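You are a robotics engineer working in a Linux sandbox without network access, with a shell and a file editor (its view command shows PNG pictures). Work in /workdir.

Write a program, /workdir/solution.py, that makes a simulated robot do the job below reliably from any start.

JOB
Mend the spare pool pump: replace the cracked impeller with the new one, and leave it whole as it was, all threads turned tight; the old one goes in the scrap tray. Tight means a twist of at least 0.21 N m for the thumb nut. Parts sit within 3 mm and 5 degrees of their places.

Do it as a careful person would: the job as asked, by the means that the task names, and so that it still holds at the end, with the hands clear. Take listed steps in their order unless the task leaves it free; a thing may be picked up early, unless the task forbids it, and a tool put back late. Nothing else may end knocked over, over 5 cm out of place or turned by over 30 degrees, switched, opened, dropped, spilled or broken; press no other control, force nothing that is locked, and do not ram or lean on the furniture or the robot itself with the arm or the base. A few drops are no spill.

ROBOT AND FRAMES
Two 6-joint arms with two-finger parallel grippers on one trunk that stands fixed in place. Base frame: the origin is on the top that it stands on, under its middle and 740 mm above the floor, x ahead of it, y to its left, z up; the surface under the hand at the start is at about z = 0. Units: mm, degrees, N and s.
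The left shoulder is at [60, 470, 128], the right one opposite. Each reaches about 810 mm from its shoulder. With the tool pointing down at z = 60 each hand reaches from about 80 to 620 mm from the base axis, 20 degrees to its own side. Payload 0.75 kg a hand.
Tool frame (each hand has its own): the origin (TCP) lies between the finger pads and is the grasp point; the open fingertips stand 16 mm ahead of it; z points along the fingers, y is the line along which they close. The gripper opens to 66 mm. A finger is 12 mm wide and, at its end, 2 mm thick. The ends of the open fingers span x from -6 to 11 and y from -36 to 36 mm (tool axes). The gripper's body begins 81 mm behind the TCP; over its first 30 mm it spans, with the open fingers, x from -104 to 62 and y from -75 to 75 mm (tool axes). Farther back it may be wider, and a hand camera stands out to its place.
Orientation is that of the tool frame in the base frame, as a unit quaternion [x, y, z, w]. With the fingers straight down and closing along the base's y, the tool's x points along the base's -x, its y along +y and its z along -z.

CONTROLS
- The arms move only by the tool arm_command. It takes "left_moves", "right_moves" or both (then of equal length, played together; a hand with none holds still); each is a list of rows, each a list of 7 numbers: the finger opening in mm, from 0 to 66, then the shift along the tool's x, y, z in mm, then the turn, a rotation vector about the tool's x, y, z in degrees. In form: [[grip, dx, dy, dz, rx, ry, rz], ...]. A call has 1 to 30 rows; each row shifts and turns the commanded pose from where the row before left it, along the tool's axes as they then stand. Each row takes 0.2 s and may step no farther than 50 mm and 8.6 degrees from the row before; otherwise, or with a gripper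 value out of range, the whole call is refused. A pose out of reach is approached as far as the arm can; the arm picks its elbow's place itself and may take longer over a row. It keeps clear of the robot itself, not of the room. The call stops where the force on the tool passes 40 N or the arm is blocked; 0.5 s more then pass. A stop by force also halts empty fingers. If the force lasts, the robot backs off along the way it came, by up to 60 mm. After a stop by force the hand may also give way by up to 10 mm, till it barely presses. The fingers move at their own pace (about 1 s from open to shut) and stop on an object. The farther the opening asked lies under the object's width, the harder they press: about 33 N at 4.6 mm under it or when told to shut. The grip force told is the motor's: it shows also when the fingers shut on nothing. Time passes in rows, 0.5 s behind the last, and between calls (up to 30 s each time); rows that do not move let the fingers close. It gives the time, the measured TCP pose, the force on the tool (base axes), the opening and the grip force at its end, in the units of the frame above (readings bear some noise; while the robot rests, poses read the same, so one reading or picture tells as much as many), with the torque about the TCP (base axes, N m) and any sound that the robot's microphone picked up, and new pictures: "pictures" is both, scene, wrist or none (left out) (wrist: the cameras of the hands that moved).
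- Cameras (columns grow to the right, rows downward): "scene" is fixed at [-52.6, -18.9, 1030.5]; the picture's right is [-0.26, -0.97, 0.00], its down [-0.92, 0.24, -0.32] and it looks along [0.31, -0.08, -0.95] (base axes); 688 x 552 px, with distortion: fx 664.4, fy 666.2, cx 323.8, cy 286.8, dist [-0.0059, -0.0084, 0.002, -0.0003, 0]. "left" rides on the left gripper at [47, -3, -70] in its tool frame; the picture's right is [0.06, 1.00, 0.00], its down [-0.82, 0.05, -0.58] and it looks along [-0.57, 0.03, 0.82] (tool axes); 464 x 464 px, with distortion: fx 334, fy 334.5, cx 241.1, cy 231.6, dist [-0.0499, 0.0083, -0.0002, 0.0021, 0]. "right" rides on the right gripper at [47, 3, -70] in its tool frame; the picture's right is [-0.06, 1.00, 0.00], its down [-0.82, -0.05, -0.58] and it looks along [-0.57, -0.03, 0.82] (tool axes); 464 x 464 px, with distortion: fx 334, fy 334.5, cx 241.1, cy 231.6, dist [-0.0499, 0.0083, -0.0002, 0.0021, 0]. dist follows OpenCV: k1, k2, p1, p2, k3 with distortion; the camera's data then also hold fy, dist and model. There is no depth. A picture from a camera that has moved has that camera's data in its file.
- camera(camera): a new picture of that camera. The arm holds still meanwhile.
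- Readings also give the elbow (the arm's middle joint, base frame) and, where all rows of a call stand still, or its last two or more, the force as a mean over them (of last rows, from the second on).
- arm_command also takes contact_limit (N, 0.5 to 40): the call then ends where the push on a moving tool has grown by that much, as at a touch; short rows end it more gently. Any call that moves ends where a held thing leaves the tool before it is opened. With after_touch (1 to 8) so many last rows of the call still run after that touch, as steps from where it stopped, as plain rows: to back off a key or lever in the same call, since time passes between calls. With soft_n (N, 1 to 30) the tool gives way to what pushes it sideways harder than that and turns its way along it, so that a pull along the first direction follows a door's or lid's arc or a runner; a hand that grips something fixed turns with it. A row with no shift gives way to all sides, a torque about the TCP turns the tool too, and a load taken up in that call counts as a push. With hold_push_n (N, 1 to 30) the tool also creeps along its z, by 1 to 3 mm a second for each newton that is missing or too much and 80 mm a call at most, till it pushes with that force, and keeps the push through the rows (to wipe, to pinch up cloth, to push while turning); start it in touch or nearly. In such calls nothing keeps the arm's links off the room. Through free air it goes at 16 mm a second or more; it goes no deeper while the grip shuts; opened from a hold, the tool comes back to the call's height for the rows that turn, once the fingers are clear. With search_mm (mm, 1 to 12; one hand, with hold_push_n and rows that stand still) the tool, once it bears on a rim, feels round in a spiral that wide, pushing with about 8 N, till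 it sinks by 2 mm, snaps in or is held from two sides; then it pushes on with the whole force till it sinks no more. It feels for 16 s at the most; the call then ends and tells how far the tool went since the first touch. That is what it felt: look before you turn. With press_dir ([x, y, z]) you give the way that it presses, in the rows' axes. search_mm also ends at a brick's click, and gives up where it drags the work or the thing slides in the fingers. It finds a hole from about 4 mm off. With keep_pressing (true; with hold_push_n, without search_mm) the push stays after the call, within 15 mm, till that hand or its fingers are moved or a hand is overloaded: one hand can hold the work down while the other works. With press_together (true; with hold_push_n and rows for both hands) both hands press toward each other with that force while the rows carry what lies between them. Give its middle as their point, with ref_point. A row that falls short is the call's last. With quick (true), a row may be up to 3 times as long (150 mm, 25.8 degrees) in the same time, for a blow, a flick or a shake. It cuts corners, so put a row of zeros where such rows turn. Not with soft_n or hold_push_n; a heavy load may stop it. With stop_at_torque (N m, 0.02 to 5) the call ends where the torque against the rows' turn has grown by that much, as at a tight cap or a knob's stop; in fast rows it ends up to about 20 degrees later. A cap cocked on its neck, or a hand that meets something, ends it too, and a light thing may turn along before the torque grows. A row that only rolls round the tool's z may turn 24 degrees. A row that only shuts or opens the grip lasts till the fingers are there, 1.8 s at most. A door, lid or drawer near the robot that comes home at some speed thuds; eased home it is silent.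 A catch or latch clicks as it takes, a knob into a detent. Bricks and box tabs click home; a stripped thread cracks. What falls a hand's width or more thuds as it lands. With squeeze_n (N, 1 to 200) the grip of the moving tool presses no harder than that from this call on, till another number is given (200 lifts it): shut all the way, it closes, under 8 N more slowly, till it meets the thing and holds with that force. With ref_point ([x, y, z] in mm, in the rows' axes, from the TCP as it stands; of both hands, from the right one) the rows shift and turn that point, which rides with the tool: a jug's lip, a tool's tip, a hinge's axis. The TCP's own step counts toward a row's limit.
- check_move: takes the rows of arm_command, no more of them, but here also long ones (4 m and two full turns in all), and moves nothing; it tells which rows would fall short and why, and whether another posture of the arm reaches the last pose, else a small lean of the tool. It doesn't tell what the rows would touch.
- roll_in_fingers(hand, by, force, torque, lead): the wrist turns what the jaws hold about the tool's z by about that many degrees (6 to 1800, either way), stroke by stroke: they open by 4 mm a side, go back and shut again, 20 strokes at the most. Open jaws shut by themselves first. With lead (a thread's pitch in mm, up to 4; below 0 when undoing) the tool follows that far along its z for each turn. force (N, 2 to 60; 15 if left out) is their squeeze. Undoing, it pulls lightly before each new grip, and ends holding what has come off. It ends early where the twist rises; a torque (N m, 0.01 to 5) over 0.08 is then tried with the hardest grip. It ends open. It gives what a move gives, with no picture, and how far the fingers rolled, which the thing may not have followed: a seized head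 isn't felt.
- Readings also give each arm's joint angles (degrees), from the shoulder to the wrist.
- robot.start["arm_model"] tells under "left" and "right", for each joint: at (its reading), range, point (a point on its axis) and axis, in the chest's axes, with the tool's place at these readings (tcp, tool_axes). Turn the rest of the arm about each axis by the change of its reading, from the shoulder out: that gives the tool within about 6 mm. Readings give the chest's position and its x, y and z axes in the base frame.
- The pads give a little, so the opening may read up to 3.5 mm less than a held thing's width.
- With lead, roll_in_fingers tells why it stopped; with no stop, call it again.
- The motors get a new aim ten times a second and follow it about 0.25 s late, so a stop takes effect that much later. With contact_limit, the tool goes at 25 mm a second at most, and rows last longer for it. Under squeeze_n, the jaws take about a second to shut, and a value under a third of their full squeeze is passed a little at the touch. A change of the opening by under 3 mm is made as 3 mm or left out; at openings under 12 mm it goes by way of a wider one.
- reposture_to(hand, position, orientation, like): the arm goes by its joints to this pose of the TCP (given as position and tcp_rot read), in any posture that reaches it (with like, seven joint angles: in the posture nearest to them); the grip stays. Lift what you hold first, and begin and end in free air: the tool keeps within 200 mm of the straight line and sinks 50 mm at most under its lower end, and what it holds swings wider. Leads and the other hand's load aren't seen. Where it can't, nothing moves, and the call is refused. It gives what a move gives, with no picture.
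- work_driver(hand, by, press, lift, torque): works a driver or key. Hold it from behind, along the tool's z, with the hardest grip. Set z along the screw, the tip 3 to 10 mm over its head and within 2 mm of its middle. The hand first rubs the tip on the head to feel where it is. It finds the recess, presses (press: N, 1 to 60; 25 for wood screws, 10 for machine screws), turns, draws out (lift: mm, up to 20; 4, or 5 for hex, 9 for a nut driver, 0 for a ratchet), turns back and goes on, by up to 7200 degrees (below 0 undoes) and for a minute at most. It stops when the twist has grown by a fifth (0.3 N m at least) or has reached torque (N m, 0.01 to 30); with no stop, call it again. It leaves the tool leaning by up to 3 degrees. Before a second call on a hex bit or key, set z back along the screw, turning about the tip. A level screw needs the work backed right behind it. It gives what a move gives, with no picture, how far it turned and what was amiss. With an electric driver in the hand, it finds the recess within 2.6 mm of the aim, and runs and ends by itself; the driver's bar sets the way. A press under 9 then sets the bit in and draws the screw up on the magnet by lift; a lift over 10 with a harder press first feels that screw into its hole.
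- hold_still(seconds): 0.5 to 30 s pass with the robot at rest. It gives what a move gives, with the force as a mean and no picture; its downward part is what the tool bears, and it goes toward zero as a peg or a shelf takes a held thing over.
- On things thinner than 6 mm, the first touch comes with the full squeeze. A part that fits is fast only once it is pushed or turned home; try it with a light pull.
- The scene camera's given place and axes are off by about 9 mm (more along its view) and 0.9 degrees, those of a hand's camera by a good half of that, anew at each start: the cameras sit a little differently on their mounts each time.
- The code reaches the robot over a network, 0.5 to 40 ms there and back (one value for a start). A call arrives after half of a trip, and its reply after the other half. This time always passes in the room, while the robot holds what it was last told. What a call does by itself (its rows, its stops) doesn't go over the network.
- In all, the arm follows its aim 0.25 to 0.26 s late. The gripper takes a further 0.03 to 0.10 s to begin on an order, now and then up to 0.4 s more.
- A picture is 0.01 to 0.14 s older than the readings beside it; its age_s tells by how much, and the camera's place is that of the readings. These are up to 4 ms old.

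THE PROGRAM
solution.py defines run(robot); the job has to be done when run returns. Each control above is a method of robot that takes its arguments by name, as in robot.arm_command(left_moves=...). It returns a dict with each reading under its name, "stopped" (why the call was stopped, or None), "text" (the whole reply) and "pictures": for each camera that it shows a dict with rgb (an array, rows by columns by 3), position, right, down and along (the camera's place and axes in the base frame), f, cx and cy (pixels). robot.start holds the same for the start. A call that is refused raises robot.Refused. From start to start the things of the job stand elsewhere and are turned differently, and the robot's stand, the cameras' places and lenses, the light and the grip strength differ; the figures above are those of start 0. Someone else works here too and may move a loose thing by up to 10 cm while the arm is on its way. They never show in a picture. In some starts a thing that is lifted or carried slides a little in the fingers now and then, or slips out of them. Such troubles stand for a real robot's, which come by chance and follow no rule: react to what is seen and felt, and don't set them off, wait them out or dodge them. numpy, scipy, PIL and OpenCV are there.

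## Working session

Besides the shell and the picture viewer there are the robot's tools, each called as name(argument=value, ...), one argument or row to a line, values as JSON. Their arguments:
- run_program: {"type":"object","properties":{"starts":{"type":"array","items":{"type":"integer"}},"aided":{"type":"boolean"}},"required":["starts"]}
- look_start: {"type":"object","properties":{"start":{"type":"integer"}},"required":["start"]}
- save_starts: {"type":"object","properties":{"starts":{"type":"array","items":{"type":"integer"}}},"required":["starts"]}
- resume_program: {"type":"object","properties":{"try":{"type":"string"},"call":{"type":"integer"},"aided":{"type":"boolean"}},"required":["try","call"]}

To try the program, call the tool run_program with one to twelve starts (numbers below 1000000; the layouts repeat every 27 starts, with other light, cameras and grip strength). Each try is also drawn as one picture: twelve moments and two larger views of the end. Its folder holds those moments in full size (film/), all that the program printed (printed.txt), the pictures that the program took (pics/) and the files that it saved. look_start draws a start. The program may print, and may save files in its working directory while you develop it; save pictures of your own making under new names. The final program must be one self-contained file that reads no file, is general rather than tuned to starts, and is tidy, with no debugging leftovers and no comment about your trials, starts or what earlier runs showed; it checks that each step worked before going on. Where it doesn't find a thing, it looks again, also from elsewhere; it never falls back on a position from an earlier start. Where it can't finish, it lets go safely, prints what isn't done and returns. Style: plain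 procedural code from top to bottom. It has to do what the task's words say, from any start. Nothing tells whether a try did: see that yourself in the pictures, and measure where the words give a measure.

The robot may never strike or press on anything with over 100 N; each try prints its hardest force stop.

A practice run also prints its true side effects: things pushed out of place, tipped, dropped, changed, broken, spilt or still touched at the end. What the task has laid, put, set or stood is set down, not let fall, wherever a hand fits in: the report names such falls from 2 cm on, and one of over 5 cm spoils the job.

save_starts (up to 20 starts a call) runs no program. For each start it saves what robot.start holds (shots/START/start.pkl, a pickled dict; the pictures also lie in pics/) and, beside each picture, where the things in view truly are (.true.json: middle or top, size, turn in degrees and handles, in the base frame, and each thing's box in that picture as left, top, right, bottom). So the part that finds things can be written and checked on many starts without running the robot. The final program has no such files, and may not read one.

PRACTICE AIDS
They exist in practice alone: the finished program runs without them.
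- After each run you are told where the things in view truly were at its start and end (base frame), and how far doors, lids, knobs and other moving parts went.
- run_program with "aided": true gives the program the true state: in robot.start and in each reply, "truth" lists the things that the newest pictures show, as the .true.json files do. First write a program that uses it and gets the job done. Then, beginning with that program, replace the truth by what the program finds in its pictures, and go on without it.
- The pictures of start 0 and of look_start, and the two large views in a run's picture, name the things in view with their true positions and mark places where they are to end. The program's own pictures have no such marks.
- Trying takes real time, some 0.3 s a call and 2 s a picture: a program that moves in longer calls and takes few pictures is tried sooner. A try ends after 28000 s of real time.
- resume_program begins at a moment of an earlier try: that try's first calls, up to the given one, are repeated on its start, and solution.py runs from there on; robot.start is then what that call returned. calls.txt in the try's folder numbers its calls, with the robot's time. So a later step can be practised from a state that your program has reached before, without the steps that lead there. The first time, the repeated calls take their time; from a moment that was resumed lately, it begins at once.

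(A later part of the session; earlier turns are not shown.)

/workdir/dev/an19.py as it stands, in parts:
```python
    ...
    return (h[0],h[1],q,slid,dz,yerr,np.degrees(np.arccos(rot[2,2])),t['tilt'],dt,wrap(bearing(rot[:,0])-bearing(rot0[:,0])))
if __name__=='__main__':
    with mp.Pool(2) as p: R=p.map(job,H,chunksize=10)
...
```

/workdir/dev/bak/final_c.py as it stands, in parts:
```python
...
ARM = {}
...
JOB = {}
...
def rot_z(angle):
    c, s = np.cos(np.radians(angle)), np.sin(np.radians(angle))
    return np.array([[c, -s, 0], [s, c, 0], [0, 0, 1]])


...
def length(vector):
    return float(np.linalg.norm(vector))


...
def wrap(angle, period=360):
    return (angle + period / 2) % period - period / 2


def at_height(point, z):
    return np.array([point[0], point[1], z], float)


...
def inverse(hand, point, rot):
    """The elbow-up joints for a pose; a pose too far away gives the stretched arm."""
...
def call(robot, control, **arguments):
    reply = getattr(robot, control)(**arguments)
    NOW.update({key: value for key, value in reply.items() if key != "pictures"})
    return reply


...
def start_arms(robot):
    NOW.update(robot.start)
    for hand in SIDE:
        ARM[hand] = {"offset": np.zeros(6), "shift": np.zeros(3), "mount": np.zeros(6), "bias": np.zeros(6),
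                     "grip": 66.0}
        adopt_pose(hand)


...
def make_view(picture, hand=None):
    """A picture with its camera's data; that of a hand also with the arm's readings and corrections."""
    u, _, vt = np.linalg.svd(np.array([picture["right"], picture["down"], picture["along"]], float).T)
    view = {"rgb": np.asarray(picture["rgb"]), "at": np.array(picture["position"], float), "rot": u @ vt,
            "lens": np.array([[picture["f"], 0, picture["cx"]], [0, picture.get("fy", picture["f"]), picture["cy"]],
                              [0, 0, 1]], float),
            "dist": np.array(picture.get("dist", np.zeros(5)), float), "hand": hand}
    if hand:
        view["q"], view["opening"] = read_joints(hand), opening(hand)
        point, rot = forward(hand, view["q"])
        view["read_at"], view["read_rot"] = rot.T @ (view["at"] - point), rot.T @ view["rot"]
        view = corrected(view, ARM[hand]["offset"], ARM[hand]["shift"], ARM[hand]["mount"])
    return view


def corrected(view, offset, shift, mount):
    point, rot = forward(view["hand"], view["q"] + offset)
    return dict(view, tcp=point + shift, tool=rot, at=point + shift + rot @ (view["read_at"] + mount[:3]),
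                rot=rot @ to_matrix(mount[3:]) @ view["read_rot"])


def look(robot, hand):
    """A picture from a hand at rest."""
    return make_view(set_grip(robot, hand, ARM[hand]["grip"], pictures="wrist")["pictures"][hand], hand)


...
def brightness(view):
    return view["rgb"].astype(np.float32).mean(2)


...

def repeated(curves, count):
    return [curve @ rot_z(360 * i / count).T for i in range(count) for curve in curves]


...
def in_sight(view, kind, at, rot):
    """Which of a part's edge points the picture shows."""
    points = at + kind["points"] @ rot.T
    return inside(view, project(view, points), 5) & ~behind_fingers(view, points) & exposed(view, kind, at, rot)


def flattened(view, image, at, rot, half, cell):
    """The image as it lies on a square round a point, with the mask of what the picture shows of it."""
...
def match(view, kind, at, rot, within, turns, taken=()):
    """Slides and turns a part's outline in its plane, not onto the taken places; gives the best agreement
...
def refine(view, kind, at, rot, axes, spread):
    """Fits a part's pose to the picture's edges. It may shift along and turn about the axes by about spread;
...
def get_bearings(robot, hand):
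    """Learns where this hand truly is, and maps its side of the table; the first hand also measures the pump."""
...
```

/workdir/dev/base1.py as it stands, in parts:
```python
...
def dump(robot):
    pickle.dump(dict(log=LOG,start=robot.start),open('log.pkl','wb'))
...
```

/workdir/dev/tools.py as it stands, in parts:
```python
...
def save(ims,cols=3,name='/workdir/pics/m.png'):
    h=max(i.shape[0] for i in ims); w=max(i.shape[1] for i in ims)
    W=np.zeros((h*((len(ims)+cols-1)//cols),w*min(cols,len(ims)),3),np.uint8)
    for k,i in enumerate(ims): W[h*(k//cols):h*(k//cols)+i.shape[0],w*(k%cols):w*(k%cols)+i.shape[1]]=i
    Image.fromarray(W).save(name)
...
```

```bash
cd /workdir/dev; cat tools.py | head -80; echo ------; cat p0_dev.py | head -90; nproc; free -g | head -2
```

```text
import sys,glob; sys.path.insert(0,'/workdir/dev')
import lib
from lib import *
lib.note=lambda *a:print(*[("%.2f" % v if isinstance(v, (float, np.floating)) else v) for v in a])
from PIL import Image
def vload(f,state=None):
    v,A,J=pickle.load(open(f,'rb'))
    if state: A,_,J,_=pickle.load(open(state,'rb'))
    ARM.update(A); JOB.update(J)
    if v['hand'] and state:
        a=A[v['hand']]; v=corrected(v,a['offset'],a['shift'],a['mount'])
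    return v
def circ(c,r,z,n=72):
    t=np.linspace(0,2*np.pi,n); return at_height(c,z)+r*np.c_[np.cos(t),np.sin(t),0*t]
def draw(v,curves,scale=3,crop=None,gamma=1.0,dots=True):
    im=cv2.resize((255*(v['rgb']/255.)**gamma).astype(np.uint8),None,fx=scale,fy=scale,interpolation=cv2.INTER_CUBIC)
    cols=[(0,255,0),(0,255,255),(255,255,0),(255,0,255),(80,160,255),(255,128,0),(255,255,255)]
    for i,c in enumerate(curves):
        uv=(project(v,c)+0.5)*scale-0.5
        for u in uv:
            if np.all(np.abs(u)<5000): cv2.circle(im,(int(round(u[0])),int(round(u[1]))),1,cols[i%7],-1)
    if crop: im=im[crop[1]*scale:crop[3]*scale,crop[0]*scale:crop[2]*scale]
    return im
def save(ims,cols=3,name='/workdir/pics/m.png'):
    h=max(i.shape[0] for i in ims); w=max(i.shape[1] for i in ims)
    W=np.zeros((h*((len(ims)+cols-1)//cols),w*min(cols,len(ims)),3),np.uint8)
    for k,i in enumerate(ims): W[h*(k//cols):h*(k//cols)+i.shape[0],w*(k%cols):w*(k%cols)+i.shape[1]]=i
    Image.fromarray(W).save(name)
def fitcirc(vs,c,r,z,gamma=0.5,win=3,img=None,arc=None):
    """refine r,z of a circle with known centre by edge strength over views"""
    G=[]
    for v in vs:
        g=gaussian_filter((img(v) if img else brightness(v)**gamma),0.8); G.append(np.hypot(*np.gradient(g)))
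    best=[]
    for rr in r+np.arange(-win,win,0.2):
        for zz in z+np.arange(-win,win,0.2):
            best.append((sum(np.sqrt(sample(g,project(v,circ(c,rr,zz)))).mean() for v,g in zip(vs,G)),rr,zz))
    return np.array(max(best))
def rect(v,c,yaw,z,half=50,res=0.125,gamma=0.7,grid=10):
    u,w=np.meshgrid(np.arange(-half,half,res),-np.arange(-half,half,res))
    P=at_height(c,z)+np.stack([u,w,0*u],-1)@rot_z(yaw).T
    uv=project(v,P).astype(np.float32)
    im=cv2.remap((255*(v['rgb']/255.)**gamma).astype(np.uint8),uv[...,0],uv[...,1],cv2.INTER_CUBIC)
    if grid:
        for a in np.arange(-(half//grid)*grid,half,grid):
            for b in np.arange(-(half//grid)*grid,half,grid):
                cv2.drawMarker(im,(int((a+half)/res),int((half-b)/res)),(0,255,0) if a and b else (255,0,0),cv2.MARKER_CROSS,5)
    return im
def overlay(v,kind,at,rot,scale=2,gamma=0.7):
    s=in_sight(v,kind,at,rot); P=at+kind['points']@rot.T
    return draw(v,[P[s],P[:0],P[:0],P[~s]],scale,gamma=gamma)
def ang(rot): return bearing(rot[:,0])
def tiltv(rot): return np.degrees(rot[:2,2])
------

# DEV-BEGIN
import pickle, time, os
np.set_printoptions(precision=2, suppress=True, linewidth=220)
DEV = {"n": 0, "log": None, "t0": time.time(), "views": []}
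def note(*a):
    if DEV["log"] is None: DEV["log"] = open("notes.txt", "w")
    print("[%d %.0fs]" % (DEV["n"], NOW.get("time", 0)), *[("%.2f" % v if isinstance(v, (float, np.floating)) else v) for v in a], file=DEV["log"], flush=True)
def trace(control, arguments, reply):
    DEV["n"] += 1
    if reply.get("stopped"): note("STOPPED", control, reply["stopped"])
    extra = [l for l in reply.get("text", "").split("\n") if not l.startswith(("time:", "left_", "right_", "chest", "left joints", "right joints", "taken", "stops so far"))]
    if extra and not reply.get("stopped"): note("TEXT", control, " | ".join(extra)[:400])
def checkpoint(name):
    note("CHECKPOINT", name)
    pickle.dump((ARM, NOW, dict(JOB, PARTS=PARTS), DEV["n"]), open("state_%s.pkl" % name, "wb"))
def restore(run, name):
    a, n, j, k = pickle.load(open("/workdir/runs/%s/state_%s.pkl" % (run, name), "rb"))
    ARM.update(a); NOW.update(n); PARTS.update(j.pop("PARTS", {})); JOB.update(j); DEV["n"] = k
    for p in PARTS.values(): p["kind"] = {"nut": NUT, "impeller": IMPELLER, "diffuser": DIFFUSER, "housing": HOUSING, "tray": TRAY}[p["kind"]["name"]]
def keep(view, tag):
    os.makedirs("views", exist_ok=True)
    name = "%04d_%s" % (DEV["n"], tag)
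    pickle.dump((dict(view, truth=NOW.get("truth")), ARM, dict({k: v for k, v in JOB.items() if k not in ("bare", "seen", "strange", "free")}, PARTS={n: dict(p, kind=p["kind"]["name"]) for n, p in PARTS.items()})), open("views/%s.pkl" % name, "wb"))
def truth(name, near=None):
    t = [t for t in NOW.get("truth") or [] if t["name"] == name]
    if near is not None: t = sorted(t, key=lambda t: length(np.array(t["centre"][:2]) - near[:2]))
    return (t[0]["centre"], t[0]["yaw"], t[0]["tilt"]) if t else None
# DEV-END

# DEV-BEGIN
def resync(robot, h):
    ARM[h]['bias'][:] = 0
    p, R = forward(h, ARM[h]['q'] + sag(ARM[h]['q']))
    call(robot, 'reposture_to', hand=h, position=[float(x) for x in p], orientation=[float(x) for x in Rotation.from_matrix(R).as_quat()], like=NOW[h + '_joint angles'])
    ARM[h]['aim'] = (p, R); ARM[h]['lean'][:] = 0
def tour(robot, h, target, tag, views=((0, 0, 150), (10, 70, 150), (10, -70, 150), (35, 0, 150), (0, 150, 150))):
    for tilt, turn, d in views:
        p, R = viewing_pose(h, target, tilt, turn, d)
        if reaches(h, p, R):
            swing(robot, h, p, R); look(robot, h, tag)
# DEV-END

# DEV-BEGIN
def dev_truth(name, at):
    kind = PARTS[name]["kind"]
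    key = {"nut": "thumb nut", "housing": "pump housing", "diffuser": "pump diffuser", "tray": "scrap tray"}.get(kind["name"], "new impeller" if "new" in name else "cracked impeller")
    t = [t for t in NOW.get("truth") or [] if t["name"] == key]
    t = sorted(t, key=lambda t: length(np.array(t["centre"]) - at))
    return "TRUE %s z%s yaw %s tilt %s" % (t[0]["centre"][:2], t[0]["foot_top_z"], t[0]["yaw"], t[0]["tilt"]) if t else ""
# DEV-END

# DEV-BEGIN
def dev_resume(robot):
    DEV["strict"] = STRICT
    if not RESUME: return 0
    restore(RESUME[0], RESUME[1]); NOW.update(robot.start)
    return RESUME[2] if len(RESUME) > 2 else int(RESUME[1][1:])
# DEV-END
2
               total        used        free      shared  buff/cache   available
Mem:               3           0           3           0           0           3
```

save_starts(
  starts=[105,106,107,5021,18844,60313,142857,271009,388123,505050,730477,918273,81,82,83,84,85,86,87,88],
)

```text
shots/105: start.pkl, pics/000_scene.true.json, pics/000_right.true.json, pics/000_left.true.json
shots/106: start.pkl, pics/000_scene.true.json, pics/000_right.true.json, pics/000_left.true.json
shots/107: start.pkl, pics/000_scene.true.json, pics/000_right.true.json, pics/000_left.true.json
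shots/5021: start.pkl, pics/000_scene.true.json, pics/000_right.true.json, pics/000_left.true.json
shots/18844: start.pkl, pics/000_scene.true.json, pics/000_right.true.json, pics/000_left.true.json
shots/60313: start.pkl, pics/000_scene.true.json, pics/000_right.true.json, pics/000_left.true.json
shots/142857: start.pkl, pics/000_scene.true.json, pics/000_right.true.json, pics/000_left.true.json
shots/271009: start.pkl, pics/000_scene.true.json, pics/000_right.true.json, pics/000_left.true.json
shots/388123: start.pkl, pics/000_scene.true.json, pics/000_right.true.json, pics/000_left.true.json
shots/505050: start.pkl, pics/000_scene.true.json, pics/000_right.true.json, pics/000_left.true.json
shots/730477: start.pkl, pics/000_scene.true.json, pics/000_right.true.json, pics/000_left.true.json
shots/918273: start.pkl, pics/000_scene.true.json, pics/000_right.true.json, pics/000_left.true.json
shots/81: start.pkl, pics/000_scene.true.json, pics/000_right.true.json, pics/000_left.true.json
shots/82: start.pkl, pics/000_scene.true.json, pics/000_right.true.json, pics/000_left.true.json
shots/83: start.pkl, pics/000_scene.true.json, pics/000_right.true.json, pics/000_left.true.json
shots/84: start.pkl, pics/000_scene.true.json, pics/000_right.true.json, pics/000_left.true.json
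shots/85: start.pkl, pics/000_scene.true.json, pics/000_right.true.json, pics/000_left.true.json
shots/86: start.pkl, pics/000_scene.true.json, pics/000_right.true.json, pics/000_left.true.json
shots/87: start.pkl, pics/000_scene.true.json, pics/000_right.true.json, pics/000_left.true.json
shots/88: start.pkl, pics/000_scene.true.json, pics/000_right.true.json, pics/000_left.true.json
```

save_starts(
  starts=[89,90,91,92,93,94,95,96,97,98,99,100,101,102,103,104],
)

```text
shots/89: start.pkl, pics/000_scene.true.json, pics/000_right.true.json, pics/000_left.true.json
shots/90: start.pkl, pics/000_scene.true.json, pics/000_right.true.json, pics/000_left.true.json
shots/91: start.pkl, pics/000_scene.true.json, pics/000_right.true.json, pics/000_left.true.json
shots/92: start.pkl, pics/000_scene.true.json, pics/000_right.true.json, pics/000_left.true.json
shots/93: start.pkl, pics/000_scene.true.json, pics/000_right.true.json, pics/000_left.true.json
shots/94: start.pkl, pics/000_scene.true.json, pics/000_right.true.json, pics/000_left.true.json
shots/95: start.pkl, pics/000_scene.true.json, pics/000_right.true.json, pics/000_left.true.json
shots/96: start.pkl, pics/000_scene.true.json, pics/000_right.true.json, pics/000_left.true.json
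shots/97: start.pkl, pics/000_scene.true.json, pics/000_right.true.json, pics/000_left.true.json
shots/98: start.pkl, pics/000_scene.true.json, pics/000_right.true.json, pics/000_left.true.json
shots/99: start.pkl, pics/000_scene.true.json, pics/000_right.true.json, pics/000_left.true.json
shots/100: start.pkl, pics/000_scene.true.json, pics/000_right.true.json, pics/000_left.true.json
shots/101: start.pkl, pics/000_scene.true.json, pics/000_right.true.json, pics/000_left.true.json
shots/102: start.pkl, pics/000_scene.true.json, pics/000_right.true.json, pics/000_left.true.json
shots/103: start.pkl, pics/000_scene.true.json, pics/000_right.true.json, pics/000_left.true.json
shots/104: start.pkl, pics/000_scene.true.json, pics/000_right.true.json, pics/000_left.true.json
```

```bash
mkdir -p /tmp/ev; cat > /workdir/dev/an22.py <<'E'
# replays the calibration and survey pictures of a final run; pickles the survey views
import sys,glob,json,os,pickle,importlib.util
import numpy as np
from PIL import Image
sys.dont_write_bytecode=True
def load():
    spec=importlib.util.spec_from_file_location('S','/workdir/dev/bak/final_c.py'); S=importlib.util.module_from_spec(spec); spec.loader.exec_module(S); return S
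def replay(d):
    S=load(); n=d.split('start')[-1]
    st=pickle.load(open('/workdir/shots/%s/start.pkl'%n,'rb'))
    class R: start=st
    S.start_arms(R)
    mount={}
    for h in S.SIDE:
        v=S.make_view(st['pictures'][h],h); mount[h]=(v['read_at'],v['read_rot'])
    fs=sorted([f for f in glob.glob(d+'/pics/*.png') if not os.path.basename(f).startswith('000')],key=lambda f:int(os.path.basename(f).split('_')[0]))
    def view_of(f):
        h='left' if 'left' in os.path.basename(f) else 'right'
        j=json.load(open(f[:-4]+'.json')); j['rgb']=np.asarray(Image.open(f).convert('RGB'))
        v=S.make_view(j)
        tool=v['rot']@mount[h][1].T; p=v['at']-tool@mount[h][0]
        v.update(hand=h,q=S.inverse(h,p,tool),opening=66.0,read_at=mount[h][0],read_rot=mount[h][1],file=f)
        a=S.ARM[h]; return S.corrected(v,a['offset'],a['shift'],a['mount'])
    it=iter(fs); out=[]
    S.look=lambda r,h:view_of(next(it))
    S.swing=S.travel=S.go_home=lambda *a,**k:None
    def survey(r,h):
        for _ in range(4): out.append(S.look(r,h))
    S.survey=survey
    for h in S.SIDE: S.get_bearings(None,h)
    for f in it:
        j=json.load(open(f[:-4]+'.json'))
        if j['position'][2]>385 and j['along'][2]<-0.9: out.append(view_of(f))
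    true=[t for t in json.load(open('/workdir/shots/%s/pics/000_scene.true.json'%n))] if 0 else None
    pickle.dump((out,S.JOB),open('/tmp/ev/%s.pkl'%n,'wb'))
    return n,len(out),np.round(S.JOB['pump'],1)
if __name__=='__main__':
    from multiprocessing import Pool
    ds=sorted(glob.glob('/workdir/runs/068_start*')+glob.glob('/workdir/runs/070_start*')+glob.glob('/workdir/runs/071_start*'))
    def safe(d):
        try: return replay(d)
        except Exception as e: return d,repr(e)
    with Pool(2) as p:
        for r in p.imap(safe,ds): print(r,flush=True)
E
cd /workdir/dev; export OMP_NUM_THREADS=1; time python3 an22.py
```

```text
('81', 13, array([281.1, 113.1,   0. ]))
('82', 10, array([355.9, 107. ,   0. ]))
('83', 11, array([381. ,  67.7,   0. ]))
('84', 13, array([346.2, 109.3,   0. ]))
('85', 10, array([373.8,  54. ,   0. ]))
('86', 10, array([335.3, -36.9,   0. ]))
('87', 10, array([281.7,  41.5,   0. ]))
('88', 10, array([344.2,  99.9,   0. ]))
('89', 10, array([380.7,  61.5,   0. ]))
('90', 10, array([349. ,  27.5,   0. ]))
('91', 10, array([339.7, 103.1,   0. ]))
('92', 10, array([349.3,  97.5,   0. ]))
('100', 10, array([341.3, 104.3,   0. ]))
('101', 10, array([357.9,  37.2,   0. ]))
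('102', 10, array([273.8,  35.1,   0. ]))
('103', 10, array([346.5, -37.4,   0. ]))
('104', 10, array([351.4,  39.6,   0. ]))
('93', 10, array([378.4,  65.9,   0. ]))
('94', 10, array([346.5, 102.3,   0. ]))
('95', 10, array([278.9, 108.8,   0. ]))
('96', 11, array([350.1, -33.6,   0. ]))
('97', 11, array([348.5, -37.5,   0. ]))
('98', 10, array([338. ,  99.1,   0. ]))
('99', 18, array([347. , 105.2,   0. ]))
('105', 10, array([269.4,  31. ,   0. ]))
('106', 11, array([353. , 111.5,   0. ]))
('107', 10, array([348.1, 105.9,   0. ]))
('142857', 35, array([280.6, 114. ,   0. ]))
('18844', 19, array([351.6, 112.2,   0. ]))
('271009', 11, array([340.1, 103.9,   0. ]))
('388123', 13, array([352.1, 111.8,   0. ]))
('5021', 10, array([348.1, 105.4,   0. ]))
('505050', 10, array([350.3, -34.5,   0. ]))
('60313', 11, array([347.2, -36.8,   0. ]))
('730477', 10, array([340.7, 104.7,   0. ]))
('918273', 10, array([346. , 108.9,   0. ]))
real	0m38.504s
user	1m12.818s
sys	0m1.384s
```

```bash
cat > /workdir/dev/an23.py <<'E'
import sys,glob,pickle,os,importlib.util
import numpy as np
sys.dont_write_bytecode=True
spec=importlib.util.spec_from_file_location('S',sys.argv[1]); S=importlib.util.module_from_spec(spec); spec.loader.exec_module(S)
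def ev(f):
    views,JOB=pickle.load(open(f,'rb')); n=os.path.basename(f)[:-4]; K=S.TRAY; rows=[]
    true=JOB['pump']+S.rot_z(JOB['yaw'])@[-20,-350,0]
    for v in views:
        count=int(K['period']/3.7); turns=S.wrap(np.arange(count)*K['period']/count,K['period'])
        sc,at,rot=S.match(v,K,S.at_height(v['at'],0),np.eye(3),260,turns)
        at2,rot2,q=S.refine(v,K,at,rot,np.eye(3),np.array([2,2,1.5,.01,.01,3]))
        vis=S.in_sight(v,K,true,S.rot_z(JOB['yaw'])).mean()
        rows.append((n,os.path.basename(v['file'])[:-4],sc,q,S.length((at2-true)[:2]),at2[2],vis))
    return rows
if __name__=='__main__':
    from multiprocessing import Pool
    with Pool(2) as p: R=sum(p.map(ev,sorted(glob.glob('/tmp/ev/*.pkl'))),[])
    pickle.dump(R,open(sys.argv[2],'wb'))
    for n in sorted({r[0] for r in R},key=int):
        print(n,' | '.join('%s s%.2f q%.2f z%.1f v%.2f'%(r[1][:3],r[2],r[3],r[5],r[6]) for r in R if r[0]==n and r[4]<25))
    print('false, highest:'); 
    for r in sorted([r for r in R if r[4]>=25],key=lambda r:-r[2])[:12]: print(r[0],r[1],np.round(r[2:],2))
    for r in sorted([r for r in R if r[4]>=25],key=lambda r:-r[3])[:8]: print('q',r[0],r[1],np.round(r[2:],2))
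E
cd /workdir/dev; export OMP_NUM_THREADS=1; time python3 an23.py /workdir/dev/bak/final_c.py /tmp/ev_c.pk
```

```text
81 069 s0.81 q0.77 z-0.5 v0.98 | 072 s0.72 q0.96 z-0.7 v0.88 | 074 s0.70 q0.62 z-1.6 v0.76 | 379 s0.80 q0.95 z-0.7 v1.00 | 413 s0.78 q0.94 z-0.4 v1.00
82 072 s0.62 q0.81 z0.6 v0.84 | 074 s0.47 q0.63 z-0.9 v0.60 | 396 s0.72 q0.92 z-0.1 v0.99 | 431 s0.70 q0.89 z-0.1 v0.98
83 073 s0.56 q0.92 z-1.7 v0.67 | 075 s0.81 q0.66 z-2.3 v0.88 | 438 s0.86 q0.88 z-1.3 v1.00 | 474 s0.83 q0.90 z-1.1 v1.00
84 073 s0.65 q0.81 z0.4 v0.90 | 075 s0.63 q0.57 z0.6 v0.68 | 396 s0.76 q0.89 z0.2 v1.00 | 427 s0.74 q0.88 z1.1 v1.00
85 077 s0.59 q0.69 z3.1 v0.66 | 081 s0.76 q0.71 z0.1 v0.99 | 454 s0.70 q0.94 z0.3 v1.00 | 488 s0.73 q0.83 z0.6 v1.00
86 076 s0.84 q0.72 z-0.1 v1.00 | 412 s0.85 q0.95 z-1.1 v1.00 | 448 s0.85 q0.95 z-0.9 v0.99
87 074 s0.48 q0.50 z0.2 v0.71 | 077 s0.66 q0.47 z0.1 v1.00 | 405 s0.62 q0.57 z-2.9 v0.90 | 441 s0.61 q0.68 z-1.5 v0.86
88 073 s0.61 q0.63 z-2.0 v0.89 | 075 s0.53 q0.56 z0.3 v0.66 | 411 s0.70 q0.92 z-1.8 v1.00 | 445 s0.70 q0.82 z-2.0 v1.00
89 074 s0.54 q0.44 z-5.5 v0.66 | 076 s0.67 q0.69 z-2.2 v0.79 | 443 s0.80 q0.95 z-0.2 v1.00 | 474 s0.78 q0.95 z-0.0 v1.00
90 076 s0.84 q0.67 z-0.0 v1.00 | 469 s0.79 q0.74 z-0.9 v1.00 | 504 s0.79 q0.92 z-0.1 v1.00
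91 073 s0.65 q0.82 z-1.2 v0.86 | 075 s0.61 q0.64 z-3.3 v0.69 | 404 s0.77 q0.94 z-1.9 v0.99 | 440 s0.78 q0.96 z-1.7 v0.99
92 074 s0.58 q0.47 z-0.4 v0.85 | 077 s0.69 q0.58 z2.7 v0.80 | 417 s0.72 q0.50 z-1.0 v1.00 | 451 s0.68 q0.82 z0.5 v0.97
93 075 s0.46 q0.63 z-1.7 v0.60 | 077 s0.62 q0.57 z-3.9 v0.74 | 438 s0.77 q0.75 z-1.0 v1.00 | 470 s0.76 q0.91 z-0.4 v1.00
94 073 s0.60 q0.80 z2.5 v0.86 | 075 s0.61 q0.56 z1.3 v0.67 | 400 s0.69 q0.71 z1.5 v1.00 | 435 s0.75 q0.90 z1.5 v1.00
95 069 s0.70 q0.93 z-1.4 v0.83 | 072 s0.68 q0.97 z-2.3 v0.82 | 074 s0.75 q0.46 z-1.9 v0.95 | 384 s0.77 q0.97 z-1.9 v0.97 | 419 s0.81 q0.91 z-1.9 v0.97
96 076 s0.91 q0.95 z0.1 v1.00 | 435 s0.90 q0.93 z0.1 v1.00 | 467 s0.92 q0.91 z0.7 v1.00
97 076 s0.84 q0.97 z-0.9 v1.00 | 443 s0.86 q0.96 z-0.8 v1.00 | 477 s0.85 q0.96 z-1.2 v0.99
98 073 s0.58 q0.82 z1.7 v0.81 | 075 s0.67 q0.59 z0.6 v0.76 | 401 s0.81 q0.94 z0.2 v1.00 | 438 s0.77 q0.93 z0.2 v1.00
99 073 s0.61 q0.81 z0.2 v0.89 | 075 s0.60 q0.66 z2.7 v0.69 | 094 s0.72 q0.59 z0.9 v1.00 | 421 s0.72 q0.90 z1.4 v1.00 | 458 s0.71 q0.94 z1.4 v1.00
100 072 s0.63 q0.83 z0.7 v0.84 | 074 s0.64 q0.55 z1.1 v0.71 | 412 s0.77 q0.92 z0.4 v1.00 | 448 s0.81 q0.96 z0.9 v1.00
101 076 s0.83 q0.75 z-0.9 v1.00 | 434 s0.84 q0.96 z-1.3 v1.00 | 467 s0.82 q0.77 z-1.0 v1.00
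102 071 s0.49 q0.79 z0.1 v0.67 | 073 s0.46 q0.54 z-3.1 v0.63 | 076 s0.76 q0.52 z3.1 v1.00 | 430 s0.70 q0.52 z-1.4 v0.98 | 505 s0.69 q0.79 z-0.4 v0.91
103 076 s0.87 q0.97 z1.9 v1.00 | 429 s0.86 q0.96 z2.0 v1.00 | 462 s0.87 q0.96 z2.0 v1.00
104 
105 071 s0.49 q0.43 z-8.2 v0.63 | 074 s0.52 q0.98 z0.8 v0.64 | 076 s0.82 q0.77 z0.9 v1.00 | 402 s0.76 q0.96 z0.6 v0.91 | 439 s0.75 q0.83 z0.2 v0.91
106 073 s0.68 q0.77 z0.3 v0.96 | 075 s0.49 q0.59 z-1.8 v0.58 | 402 s0.79 q0.77 z-0.1 v1.00 | 436 s0.79 q0.91 z-0.1 v1.00
107 072 s0.62 q0.83 z-0.4 v0.90 | 074 s0.63 q0.55 z1.3 v0.73 | 402 s0.71 q0.58 z-1.9 v1.00 | 437 s0.70 q0.91 z-0.1 v1.00
5021 070 s0.50 q0.96 z-0.1 v0.64 | 073 s0.60 q0.84 z-0.3 v0.89 | 075 s0.57 q0.58 z-3.0 v0.65 | 410 s0.76 q0.81 z-2.2 v1.00 | 443 s0.73 q0.95 z-1.9 v1.00
18844 073 s0.61 q0.81 z1.2 v0.85 | 075 s0.55 q0.53 z0.4 v0.69 | 094 s0.72 q0.57 z0.7 v1.00 | 432 s0.74 q0.93 z1.4 v1.00 | 468 s0.70 q0.78 z1.8 v1.00
60313 076 s0.74 q0.83 z1.3 v1.00 | 438 s0.78 q0.84 z0.8 v1.00 | 472 s0.76 q0.93 z1.9 v1.00
142857 070 s0.57 q0.70 z1.0 v0.70 | 073 s0.55 q0.71 z0.4 v0.81 | 075 s0.80 q0.49 z0.1 v1.00 | 094 s0.76 q0.47 z1.0 v1.00 | 096 s0.52 q0.50 z2.5 v0.78 | 099 s0.77 q0.45 z0.4 v1.00 | 135 s0.77 q0.46 z1.0 v1.00 | 138 s0.53 q0.73 z0.3 v0.77 | 140 s0.80 q0.46 z0.4 v1.00 | 434 s0.59 q0.37 z-0.2 v0.92 | 468 s0.59 q0.68 z0.1 v0.91
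271009 070 s0.44 q0.98 z-0.2 v0.50 | 073 s0.67 q0.95 z-1.5 v0.90 | 075 s0.68 q0.62 z-2.5 v0.69 | 409 s0.83 q0.95 z-2.2 v1.00 | 444 s0.81 q0.96 z-2.1 v1.00
388123 072 s0.62 q0.79 z0.6 v0.92 | 074 s0.53 q0.54 z-1.0 v0.64 | 405 s0.69 q0.81 z0.4 v1.00 | 435 s0.74 q0.92 z0.3 v1.00
505050 076 s0.83 q0.96 z-0.0 v1.00 | 436 s0.74 q0.70 z-0.0 v0.98 | 470 s0.76 q0.75 z-0.5 v0.91
730477 073 s0.62 q0.62 z1.0 v0.90 | 075 s0.62 q0.64 z2.2 v0.67 | 400 s0.75 q0.93 z0.9 v1.00 | 436 s0.82 q0.94 z0.5 v1.00
918273 072 s0.59 q0.82 z1.7 v0.85 | 074 s0.67 q0.53 z1.3 v0.75 | 402 s0.75 q0.90 z1.2 v1.00 | 437 s0.72 q0.94 z1.6 v0.99
false, highest:
104 072_right [  0.86   0.94 170.21   0.27   0.45]
104 070_right [ 8.4000e-01  7.5000e-01  1.7094e+02 -6.0000e-02  2.4000e-01]
104 475_right [8.4000e-01 9.5000e-01 1.7007e+02 1.3000e-01 3.0000e-01]
104 029_left [ 7.6000e-01  4.8000e-01  1.8811e+02 -5.0000e-02  0.0000e+00]
104 440_right [ 7.2000e-01  9.7000e-01  1.7034e+02 -1.4000e-01  2.5000e-01]
104 075_right [  0.65   0.61 149.77   0.51   1.  ]
84 070_right [  0.54   0.41 328.21  -3.03   0.5 ]
84 032_left [  0.54   0.52 156.31   1.23   0.69]
18844 032_left [5.3000e-01 5.6000e-01 1.5278e+02 1.0000e-01 7.5000e-01]
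106 070_right [  0.52   0.62 209.51  -0.3    0.5 ]
82 031_left [  0.52   0.42 156.1    1.86   0.67]
99 070_right [  0.51   0.41 321.03   0.44   0.51]
q 104 440_right [ 7.2000e-01  9.7000e-01  1.7034e+02 -1.4000e-01  2.5000e-01]
q 104 475_right [8.4000e-01 9.5000e-01 1.7007e+02 1.3000e-01 3.0000e-01]
q 104 072_right [  0.86   0.94 170.21   0.27   0.45]
q 104 070_right [ 8.4000e-01  7.5000e-01  1.7094e+02 -6.0000e-02  2.4000e-01]
q 83 032_left [ 3.6000e-01  7.2000e-01  4.9074e+02 -2.6000e-01  4.3000e-01]
q 388123 069_right [  0.49   0.66 211.23  -2.17   0.47]
q 100 029_left [ 3.5000e-01  6.2000e-01  3.3697e+02 -0.0000e+00  5.0000e-02]
q 106 070_right [  0.52   0.62 209.51  -0.3    0.5 ]
real	0m27.347s
user	0m49.773s
sys	0m3.777s
```

```bash
cat > /workdir/dev/an24.py <<'E'
import sys,glob,pickle,os,importlib.util,cv2
import numpy as np
from PIL import Image
sys.dont_write_bytecode=True
spec=importlib.util.spec_from_file_location('S',sys.argv[1]); S=importlib.util.module_from_spec(spec); spec.loader.exec_module(S)
ims=[]
for a in sys.argv[2:]:
    n,k=a.split(':'); views,JOB=pickle.load(open('/tmp/ev/%s.pkl'%n,'rb')); K=S.TRAY
    v=[v for v in views if os.path.basename(v['file']).startswith(k)][0]
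    count=int(K['period']/3.7); turns=S.wrap(np.arange(count)*K['period']/count,K['period'])
    sc,at,rot=S.match(v,K,S.at_height(v['at'],0),np.eye(3),260,turns)
    at,rot,q=S.refine(v,K,at,rot,np.eye(3),np.array([2,2,1.5,.01,.01,3]))
    flat,_=S.flattened(v,v['rgb'],at+30*S.UP,rot,220,0.45); flat=np.ascontiguousarray(flat)
    for p in K['points'][::3]:
        P=at+rot@p; ray=P-v['at']; P=v['at']+ray*(at[2]+30-v['at'][2])/ray[2]; u=(P-at)@rot/0.45+220
        cv2.circle(flat,(int(round(u[0])),int(round(u[1]))),1,(0,255,0),-1)
    cv2.putText(flat,'%s s%.2f q%.2f'%(a,sc,q),(4,16),0,0.55,(255,0,255),2); ims.append(flat)
W=np.zeros((441*((len(ims)+3)//4),441*4,3),np.uint8)
for k,i in enumerate(ims): W[441*(k//4):441*(k//4+1),441*(k%4):441*(k%4+1)]=i
Image.fromarray(W).save('/workdir/pics/m.png')
E
cd /workdir/dev; python3 an24.py bak/final_c.py 142857:075 142857:094 142857:434 87:077 96:076 104:075 104:072 84:070 84:032 106:070 92:417 87:441
```

```text
(no output)
```

View /workdir/pics/m.png

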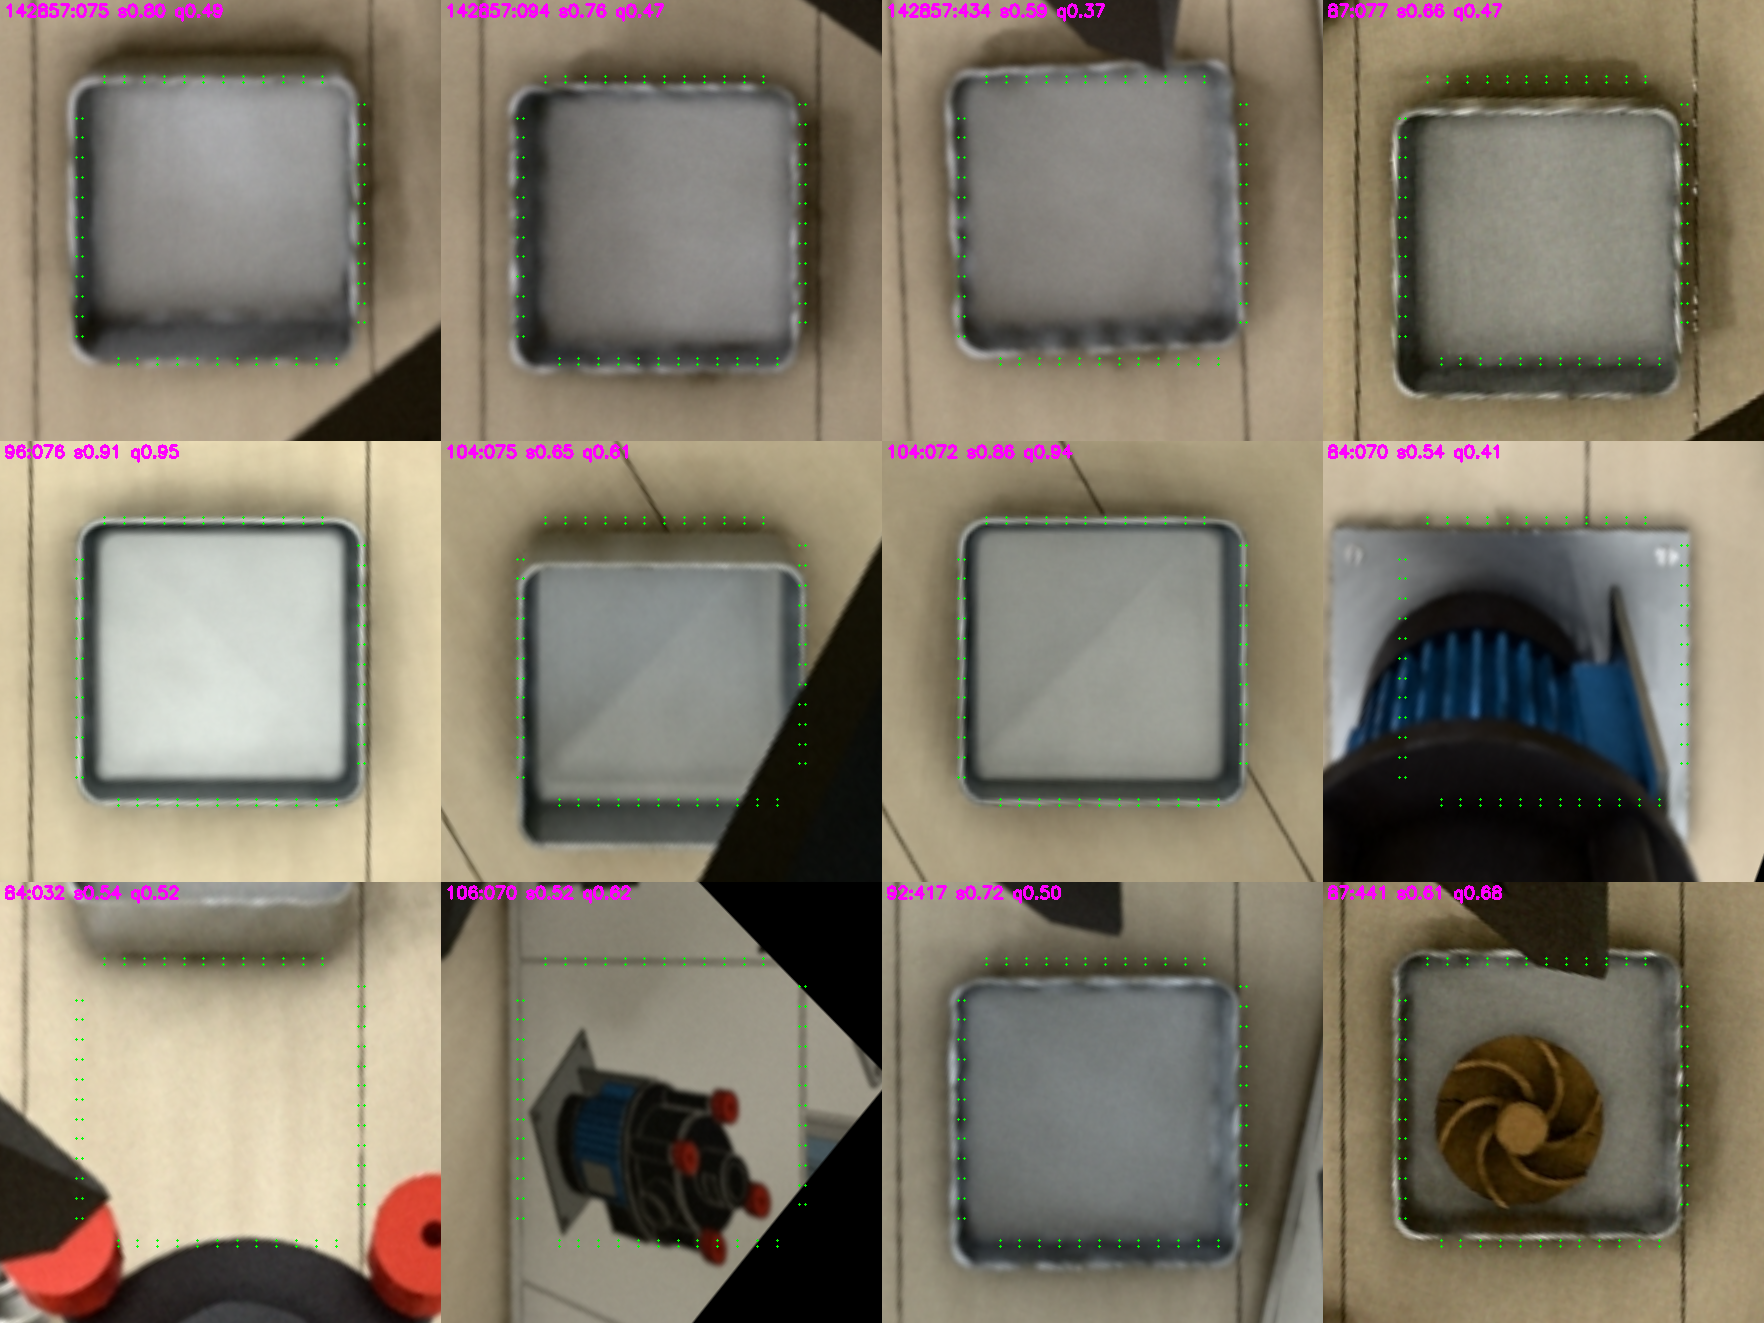

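```bash
cat > /workdir/dev/an25.py <<'E'
import sys,glob,pickle,os,importlib.util,cv2
import numpy as np
sys.dont_write_bytecode=True
spec=importlib.util.spec_from_file_location('S','/workdir/dev/bak/final_c.py'); S=importlib.util.module_from_spec(spec); spec.loader.exec_module(S)
from types import SimpleNamespace
globals().update({k:getattr(S,k) for k in ('flattened','brightness','at_height','rot_z','line','repeated','length')})
RIM=np.concatenate(repeated([np.linspace((63.5,-50,0),(63.5,50,0),60)],4))
def rim(view,K=7,SAT=0.08,cell=1.4,blur=0.7):
    size,span=int(90/cell),int(260/cell)
    image=cv2.GaussianBlur(np.log(brightness(view)+15),(0,0),blur)
    flat,clear=flattened(view,image,at_height(view['at'],30),np.eye(3),size+span,cell)
    ridges=cv2.morphologyEx(flat,cv2.MORPH_TOPHAT,cv2.getStructuringElement(cv2.MORPH_ELLIPSE,(K,K)))
    ridges=(np.minimum(ridges/SAT,1)*clear).astype(np.float32)
    best=(-1,)
    for turn in np.arange(-45,45,1.5):
        pattern=np.zeros((2*size+1,2*size+1),np.float32)
        for scale,w in ((1,1),(1-5.5/63.5,-.5),(1+5.5/63.5,-.5)):
            spots=np.round(scale*RIM@rot_z(turn).T/cell).astype(int)+size
            np.add.at(pattern,(spots[:,1],spots[:,0]),w/len(RIM))
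        _,sc,_,(c,r)=cv2.minMaxLoc(cv2.matchTemplate(ridges,pattern,cv2.TM_CCORR))
        if sc>best[0]: best=(sc,at_height(view['at'],0)+cell*np.array([c-span,r-span,0]),turn)
    return best
PAR=eval(sys.argv[1]) if len(sys.argv)>1 else {}
def ev(f):
    views,JOB=pickle.load(open(f,'rb')); n=os.path.basename(f)[:-4]; res=[rim(v,**PAR) for v in views]
    true=max(res,key=lambda r:r[0]); rows=[]
    for v,r in zip(views,res):
        vis=S.in_sight(v,S.TRAY,true[1],rot_z(true[2])).mean()
        rows.append((n,os.path.basename(v['file'])[:-4],r[0],length(r[1]-true[1]),S.wrap(r[2]-true[2],90),vis))
    return rows,(n,np.round((true[1]-JOB['pump'])@rot_z(JOB['yaw']),0),round(true[2]-JOB['yaw'],1))
if __name__=='__main__':
    from multiprocessing import Pool
    with Pool(2) as p: O=p.map(ev,sorted(glob.glob('/tmp/ev/*.pkl')))
    R=sum([o[0] for o in O],[])
    if len(sys.argv)<3:
      for o in sorted(O,key=lambda o:int(o[1][0])):
        n=o[1][0]; print(*o[1],' | '.join('%s s%.2f d%.0f v%.2f'%(r[1][:3],r[2],r[3],r[5]) for r in R if r[0]==n and (r[3]<25 or r[5]>0.6)))
    T=[r[2] for r in R if r[5]>0.85]; print('whole in view: n %d, lowest'%len(T),np.round(np.sort(T)[:5],2),'worst off',np.round(sorted([r[3] for r in R if r[5]>0.85])[-3:],1))
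    print('false, highest:',[(r[0],r[1],round(r[2],2),round(r[3])) for r in sorted([r for r in R if r[3]>=12],key=lambda r:-r[2])[:6]])
E
cd /workdir/dev; export OMP_NUM_THREADS=1; time python3 an25.py
```

```text
81 [ -21. -351.    0.] 0.6 067 s0.27 d1 v0.27 | 069 s0.84 d1 v0.98 | 072 s0.80 d1 v0.88 | 074 s0.44 d1 v0.78 | 379 s0.91 d0 v1.00 | 413 s0.86 d0 v1.00
82 [ -20. -348.    0.] -0.3 031 s0.23 d317 v0.68 | 069 s0.44 d1 v0.48 | 072 s0.68 d1 v0.85 | 074 s0.40 d1 v0.60 | 396 s0.85 d0 v1.00 | 431 s0.81 d1 v0.99
83 [ -18. -350.    0.] -1.1 073 s0.54 d0 v0.67 | 075 s0.47 d1 v0.87 | 438 s0.74 d0 v1.00 | 474 s0.72 d1 v1.00
84 [ -18. -350.    0.] -0.3 032 s0.22 d251 v0.70 | 070 s0.47 d2 v0.50 | 073 s0.81 d0 v0.91 | 075 s0.39 d3 v0.67 | 396 s0.78 d1 v1.00 | 427 s0.80 d1 v1.00 | 511 s0.19 d380 v1.00
85 [ -24. -350.    0.] -1.0 072 s0.26 d14 v0.24 | 077 s0.53 d1 v0.68 | 081 s0.78 d1 v0.99 | 454 s0.84 d0 v1.00 | 488 s0.91 d0 v1.00
86 [ -19. -349.    0.] -0.0 076 s0.90 d0 v1.00 | 412 s0.87 d0 v1.00 | 448 s0.88 d0 v1.00
87 [ -18. -348.    0.] 0.5 072 s0.46 d10 v0.47 | 074 s0.58 d3 v0.71 | 077 s0.57 d1 v1.00 | 405 s0.76 d0 v0.92 | 441 s0.75 d1 v0.88
88 [ -22. -350.    0.] -0.8 070 s0.48 d1 v0.59 | 073 s0.73 d1 v0.88 | 075 s0.47 d1 v0.66 | 411 s0.87 d0 v1.00 | 445 s0.86 d0 v1.00
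89 [ -22. -352.    0.] -0.3 074 s0.54 d1 v0.64 | 076 s0.64 d1 v0.80 | 443 s0.92 d0 v1.00 | 474 s0.90 d1 v1.00
90 [ -24. -350.    0.] 0.9 073 s0.41 d3 v0.44 | 076 s0.70 d2 v1.00 | 469 s0.91 d0 v1.00 | 504 s0.89 d1 v1.00
91 [ -24. -350.    0.] 0.4 070 s0.48 d1 v0.50 | 073 s0.76 d0 v0.86 | 075 s0.59 d4 v0.69 | 404 s0.84 d1 v0.99 | 440 s0.91 d0 v0.99
92 [ -19. -349.    0.] -0.7 072 s0.45 d15 v0.40 | 074 s0.71 d2 v0.85 | 077 s0.45 d1 v0.79 | 417 s0.79 d0 v1.00 | 451 s0.78 d1 v0.98
93 [ -19. -349.    0.] 0.3 072 s0.33 d17 v0.33 | 075 s0.53 d1 v0.61 | 077 s0.56 d2 v0.74 | 438 s0.87 d2 v1.00 | 470 s0.88 d0 v1.00
94 [ -24. -351.    0.] -0.9 070 s0.50 d1 v0.55 | 073 s0.74 d1 v0.86 | 075 s0.47 d2 v0.67 | 400 s0.87 d0 v1.00 | 435 s0.86 d1 v1.00
95 [ -23. -348.    0.] -0.5 069 s0.60 d1 v0.84 | 072 s0.79 d1 v0.84 | 074 s0.51 d2 v0.97 | 384 s0.91 d0 v0.98 | 419 s0.80 d1 v0.98
96 [ -18. -350.    0.] 1.2 076 s0.77 d0 v1.00 | 435 s0.63 d1 v1.00 | 467 s0.63 d1 v1.00
97 [ -20. -348.    0.] 0.5 076 s0.89 d0 v1.00 | 443 s0.86 d1 v1.00 | 477 s0.84 d1 v1.00
98 [ -21. -350.    0.] -0.6 070 s0.56 d1 v0.60 | 073 s0.71 d1 v0.81 | 075 s0.61 d1 v0.77 | 401 s0.92 d0 v1.00 | 438 s0.82 d1 v1.00
99 [ -21. -351.    0.] 0.1 070 s0.45 d2 v0.52 | 073 s0.73 d1 v0.88 | 075 s0.45 d2 v0.69 | 092 s0.41 d13 v0.42 | 094 s0.79 d0 v1.00 | 421 s0.83 d0 v1.00 | 458 s0.80 d1 v1.00
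100 [ -19. -347.    0.] 0.4 069 s0.50 d2 v0.53 | 072 s0.73 d1 v0.85 | 074 s0.47 d2 v0.70 | 412 s0.84 d1 v1.00 | 448 s0.87 d0 v1.00
101 [ -19. -350.    0.] -0.1 074 s0.46 d1 v0.46 | 076 s0.71 d1 v1.00 | 434 s0.96 d0 v1.00 | 467 s0.83 d0 v1.00
102 [ -19. -348.    0.] -0.1 071 s0.51 d10 v0.68 | 073 s0.56 d2 v0.63 | 076 s0.56 d1 v1.00 | 430 s0.86 d0 v0.99 | 505 s0.85 d1 v0.91
103 [ -19. -350.    0.] -1.1 076 s0.90 d0 v1.00 | 429 s0.72 d1 v1.00 | 462 s0.71 d1 v1.00
104 [-145. -234.    0.] 29.8 029 s0.31 d10 v0.71 | 070 s0.55 d1 v1.00 | 072 s0.79 d1 v1.00 | 075 s0.48 d2 v0.74 | 440 s0.73 d0 v0.86 | 475 s0.87 d0 v1.00
105 [ -23. -350.    0.] -1.0 071 s0.38 d10 v0.65 | 074 s0.59 d0 v0.64 | 076 s0.58 d12 v1.00 | 402 s0.87 d0 v0.91 | 439 s0.83 d1 v0.90
106 [ -22. -351.    0.] 0.7 070 s0.48 d1 v0.50 | 073 s0.86 d1 v0.95 | 075 s0.38 d8 v0.60 | 402 s0.88 d0 v1.00 | 436 s0.90 d0 v1.00
107 [ -21. -351.    0.] -0.0 031 s0.17 d300 v0.60 | 069 s0.42 d13 v0.38 | 072 s0.78 d1 v0.89 | 074 s0.53 d1 v0.74 | 402 s0.77 d1 v1.00 | 437 s0.78 d0 v0.99
5021 [ -28. -351.    0.] 0.3 070 s0.60 d3 v0.68 | 073 s0.78 d2 v0.87 | 075 s0.54 d4 v0.67 | 410 s0.89 d1 v1.00 | 443 s0.89 d0 v1.00
18844 [ -20. -349.    0.] 0.8 032 s0.25 d267 v0.75 | 070 s0.52 d0 v0.54 | 073 s0.68 d0 v0.85 | 075 s0.50 d1 v0.69 | 092 s0.30 d13 v0.27 | 094 s0.82 d0 v1.00 | 432 s0.82 d0 v1.00 | 468 s0.78 d1 v1.00
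60313 [ -17. -350.    0.] -1.2 076 s0.89 d0 v1.00 | 438 s0.82 d2 v1.00 | 472 s0.87 d1 v1.00
142857 [ -23. -351.    0.] -1.1 070 s0.53 d9 v0.70 | 073 s0.66 d1 v0.81 | 075 s0.38 d1 v1.00 | 092 s0.35 d7 v0.42 | 094 s0.64 d1 v1.00 | 096 s0.66 d1 v0.76 | 099 s0.46 d1 v1.00 | 107 s0.24 d149 v0.65 | 133 s0.38 d9 v0.43 | 135 s0.65 d0 v1.00 | 138 s0.65 d1 v0.76 | 140 s0.39 d1 v1.00 | 434 s0.66 d0 v0.91 | 468 s0.75 d0 v0.90
271009 [ -21. -350.    0.] 0.3 070 s0.49 d1 v0.50 | 073 s0.79 d1 v0.90 | 075 s0.53 d3 v0.70 | 409 s0.92 d1 v1.00 | 444 s0.93 d0 v1.00
388123 [ -22. -349.    0.] -0.6 031 s0.21 d270 v0.61 | 069 s0.46 d0 v0.47 | 072 s0.72 d1 v0.92 | 074 s0.52 d2 v0.64 | 405 s0.82 d0 v1.00 | 435 s0.82 d1 v1.00
505050 [ -21. -351.    0.] 0.1 076 s0.91 d0 v1.00 | 436 s0.81 d2 v0.96 | 470 s0.62 d1 v0.89
730477 [ -18. -350.    0.] 0.2 070 s0.48 d1 v0.50 | 073 s0.80 d1 v0.90 | 075 s0.49 d1 v0.67 | 400 s0.87 d1 v1.00 | 436 s0.87 d0 v1.00
918273 [ -19. -349.    0.] -0.3 069 s0.50 d2 v0.52 | 072 s0.69 d1 v0.85 | 074 s0.47 d0 v0.73 | 402 s0.80 d1 v1.00 | 437 s0.81 d0 v0.99
whole in view: n 112, lowest [0.19 0.38 0.39 0.46 0.47] worst off [  2.5  11.6 379.9]
false, highest: [('92', '072_right', 0.45, 15), ('107', '069_right', 0.42, 13), ('99', '092_right', 0.41, 13), ('505050', '074_right', 0.34, 331), ('97', '073_right', 0.33, 327), ('83', '034_left', 0.33, 367)]
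real	0m22.879s
user	0m40.820s
sys	0m3.101s
```

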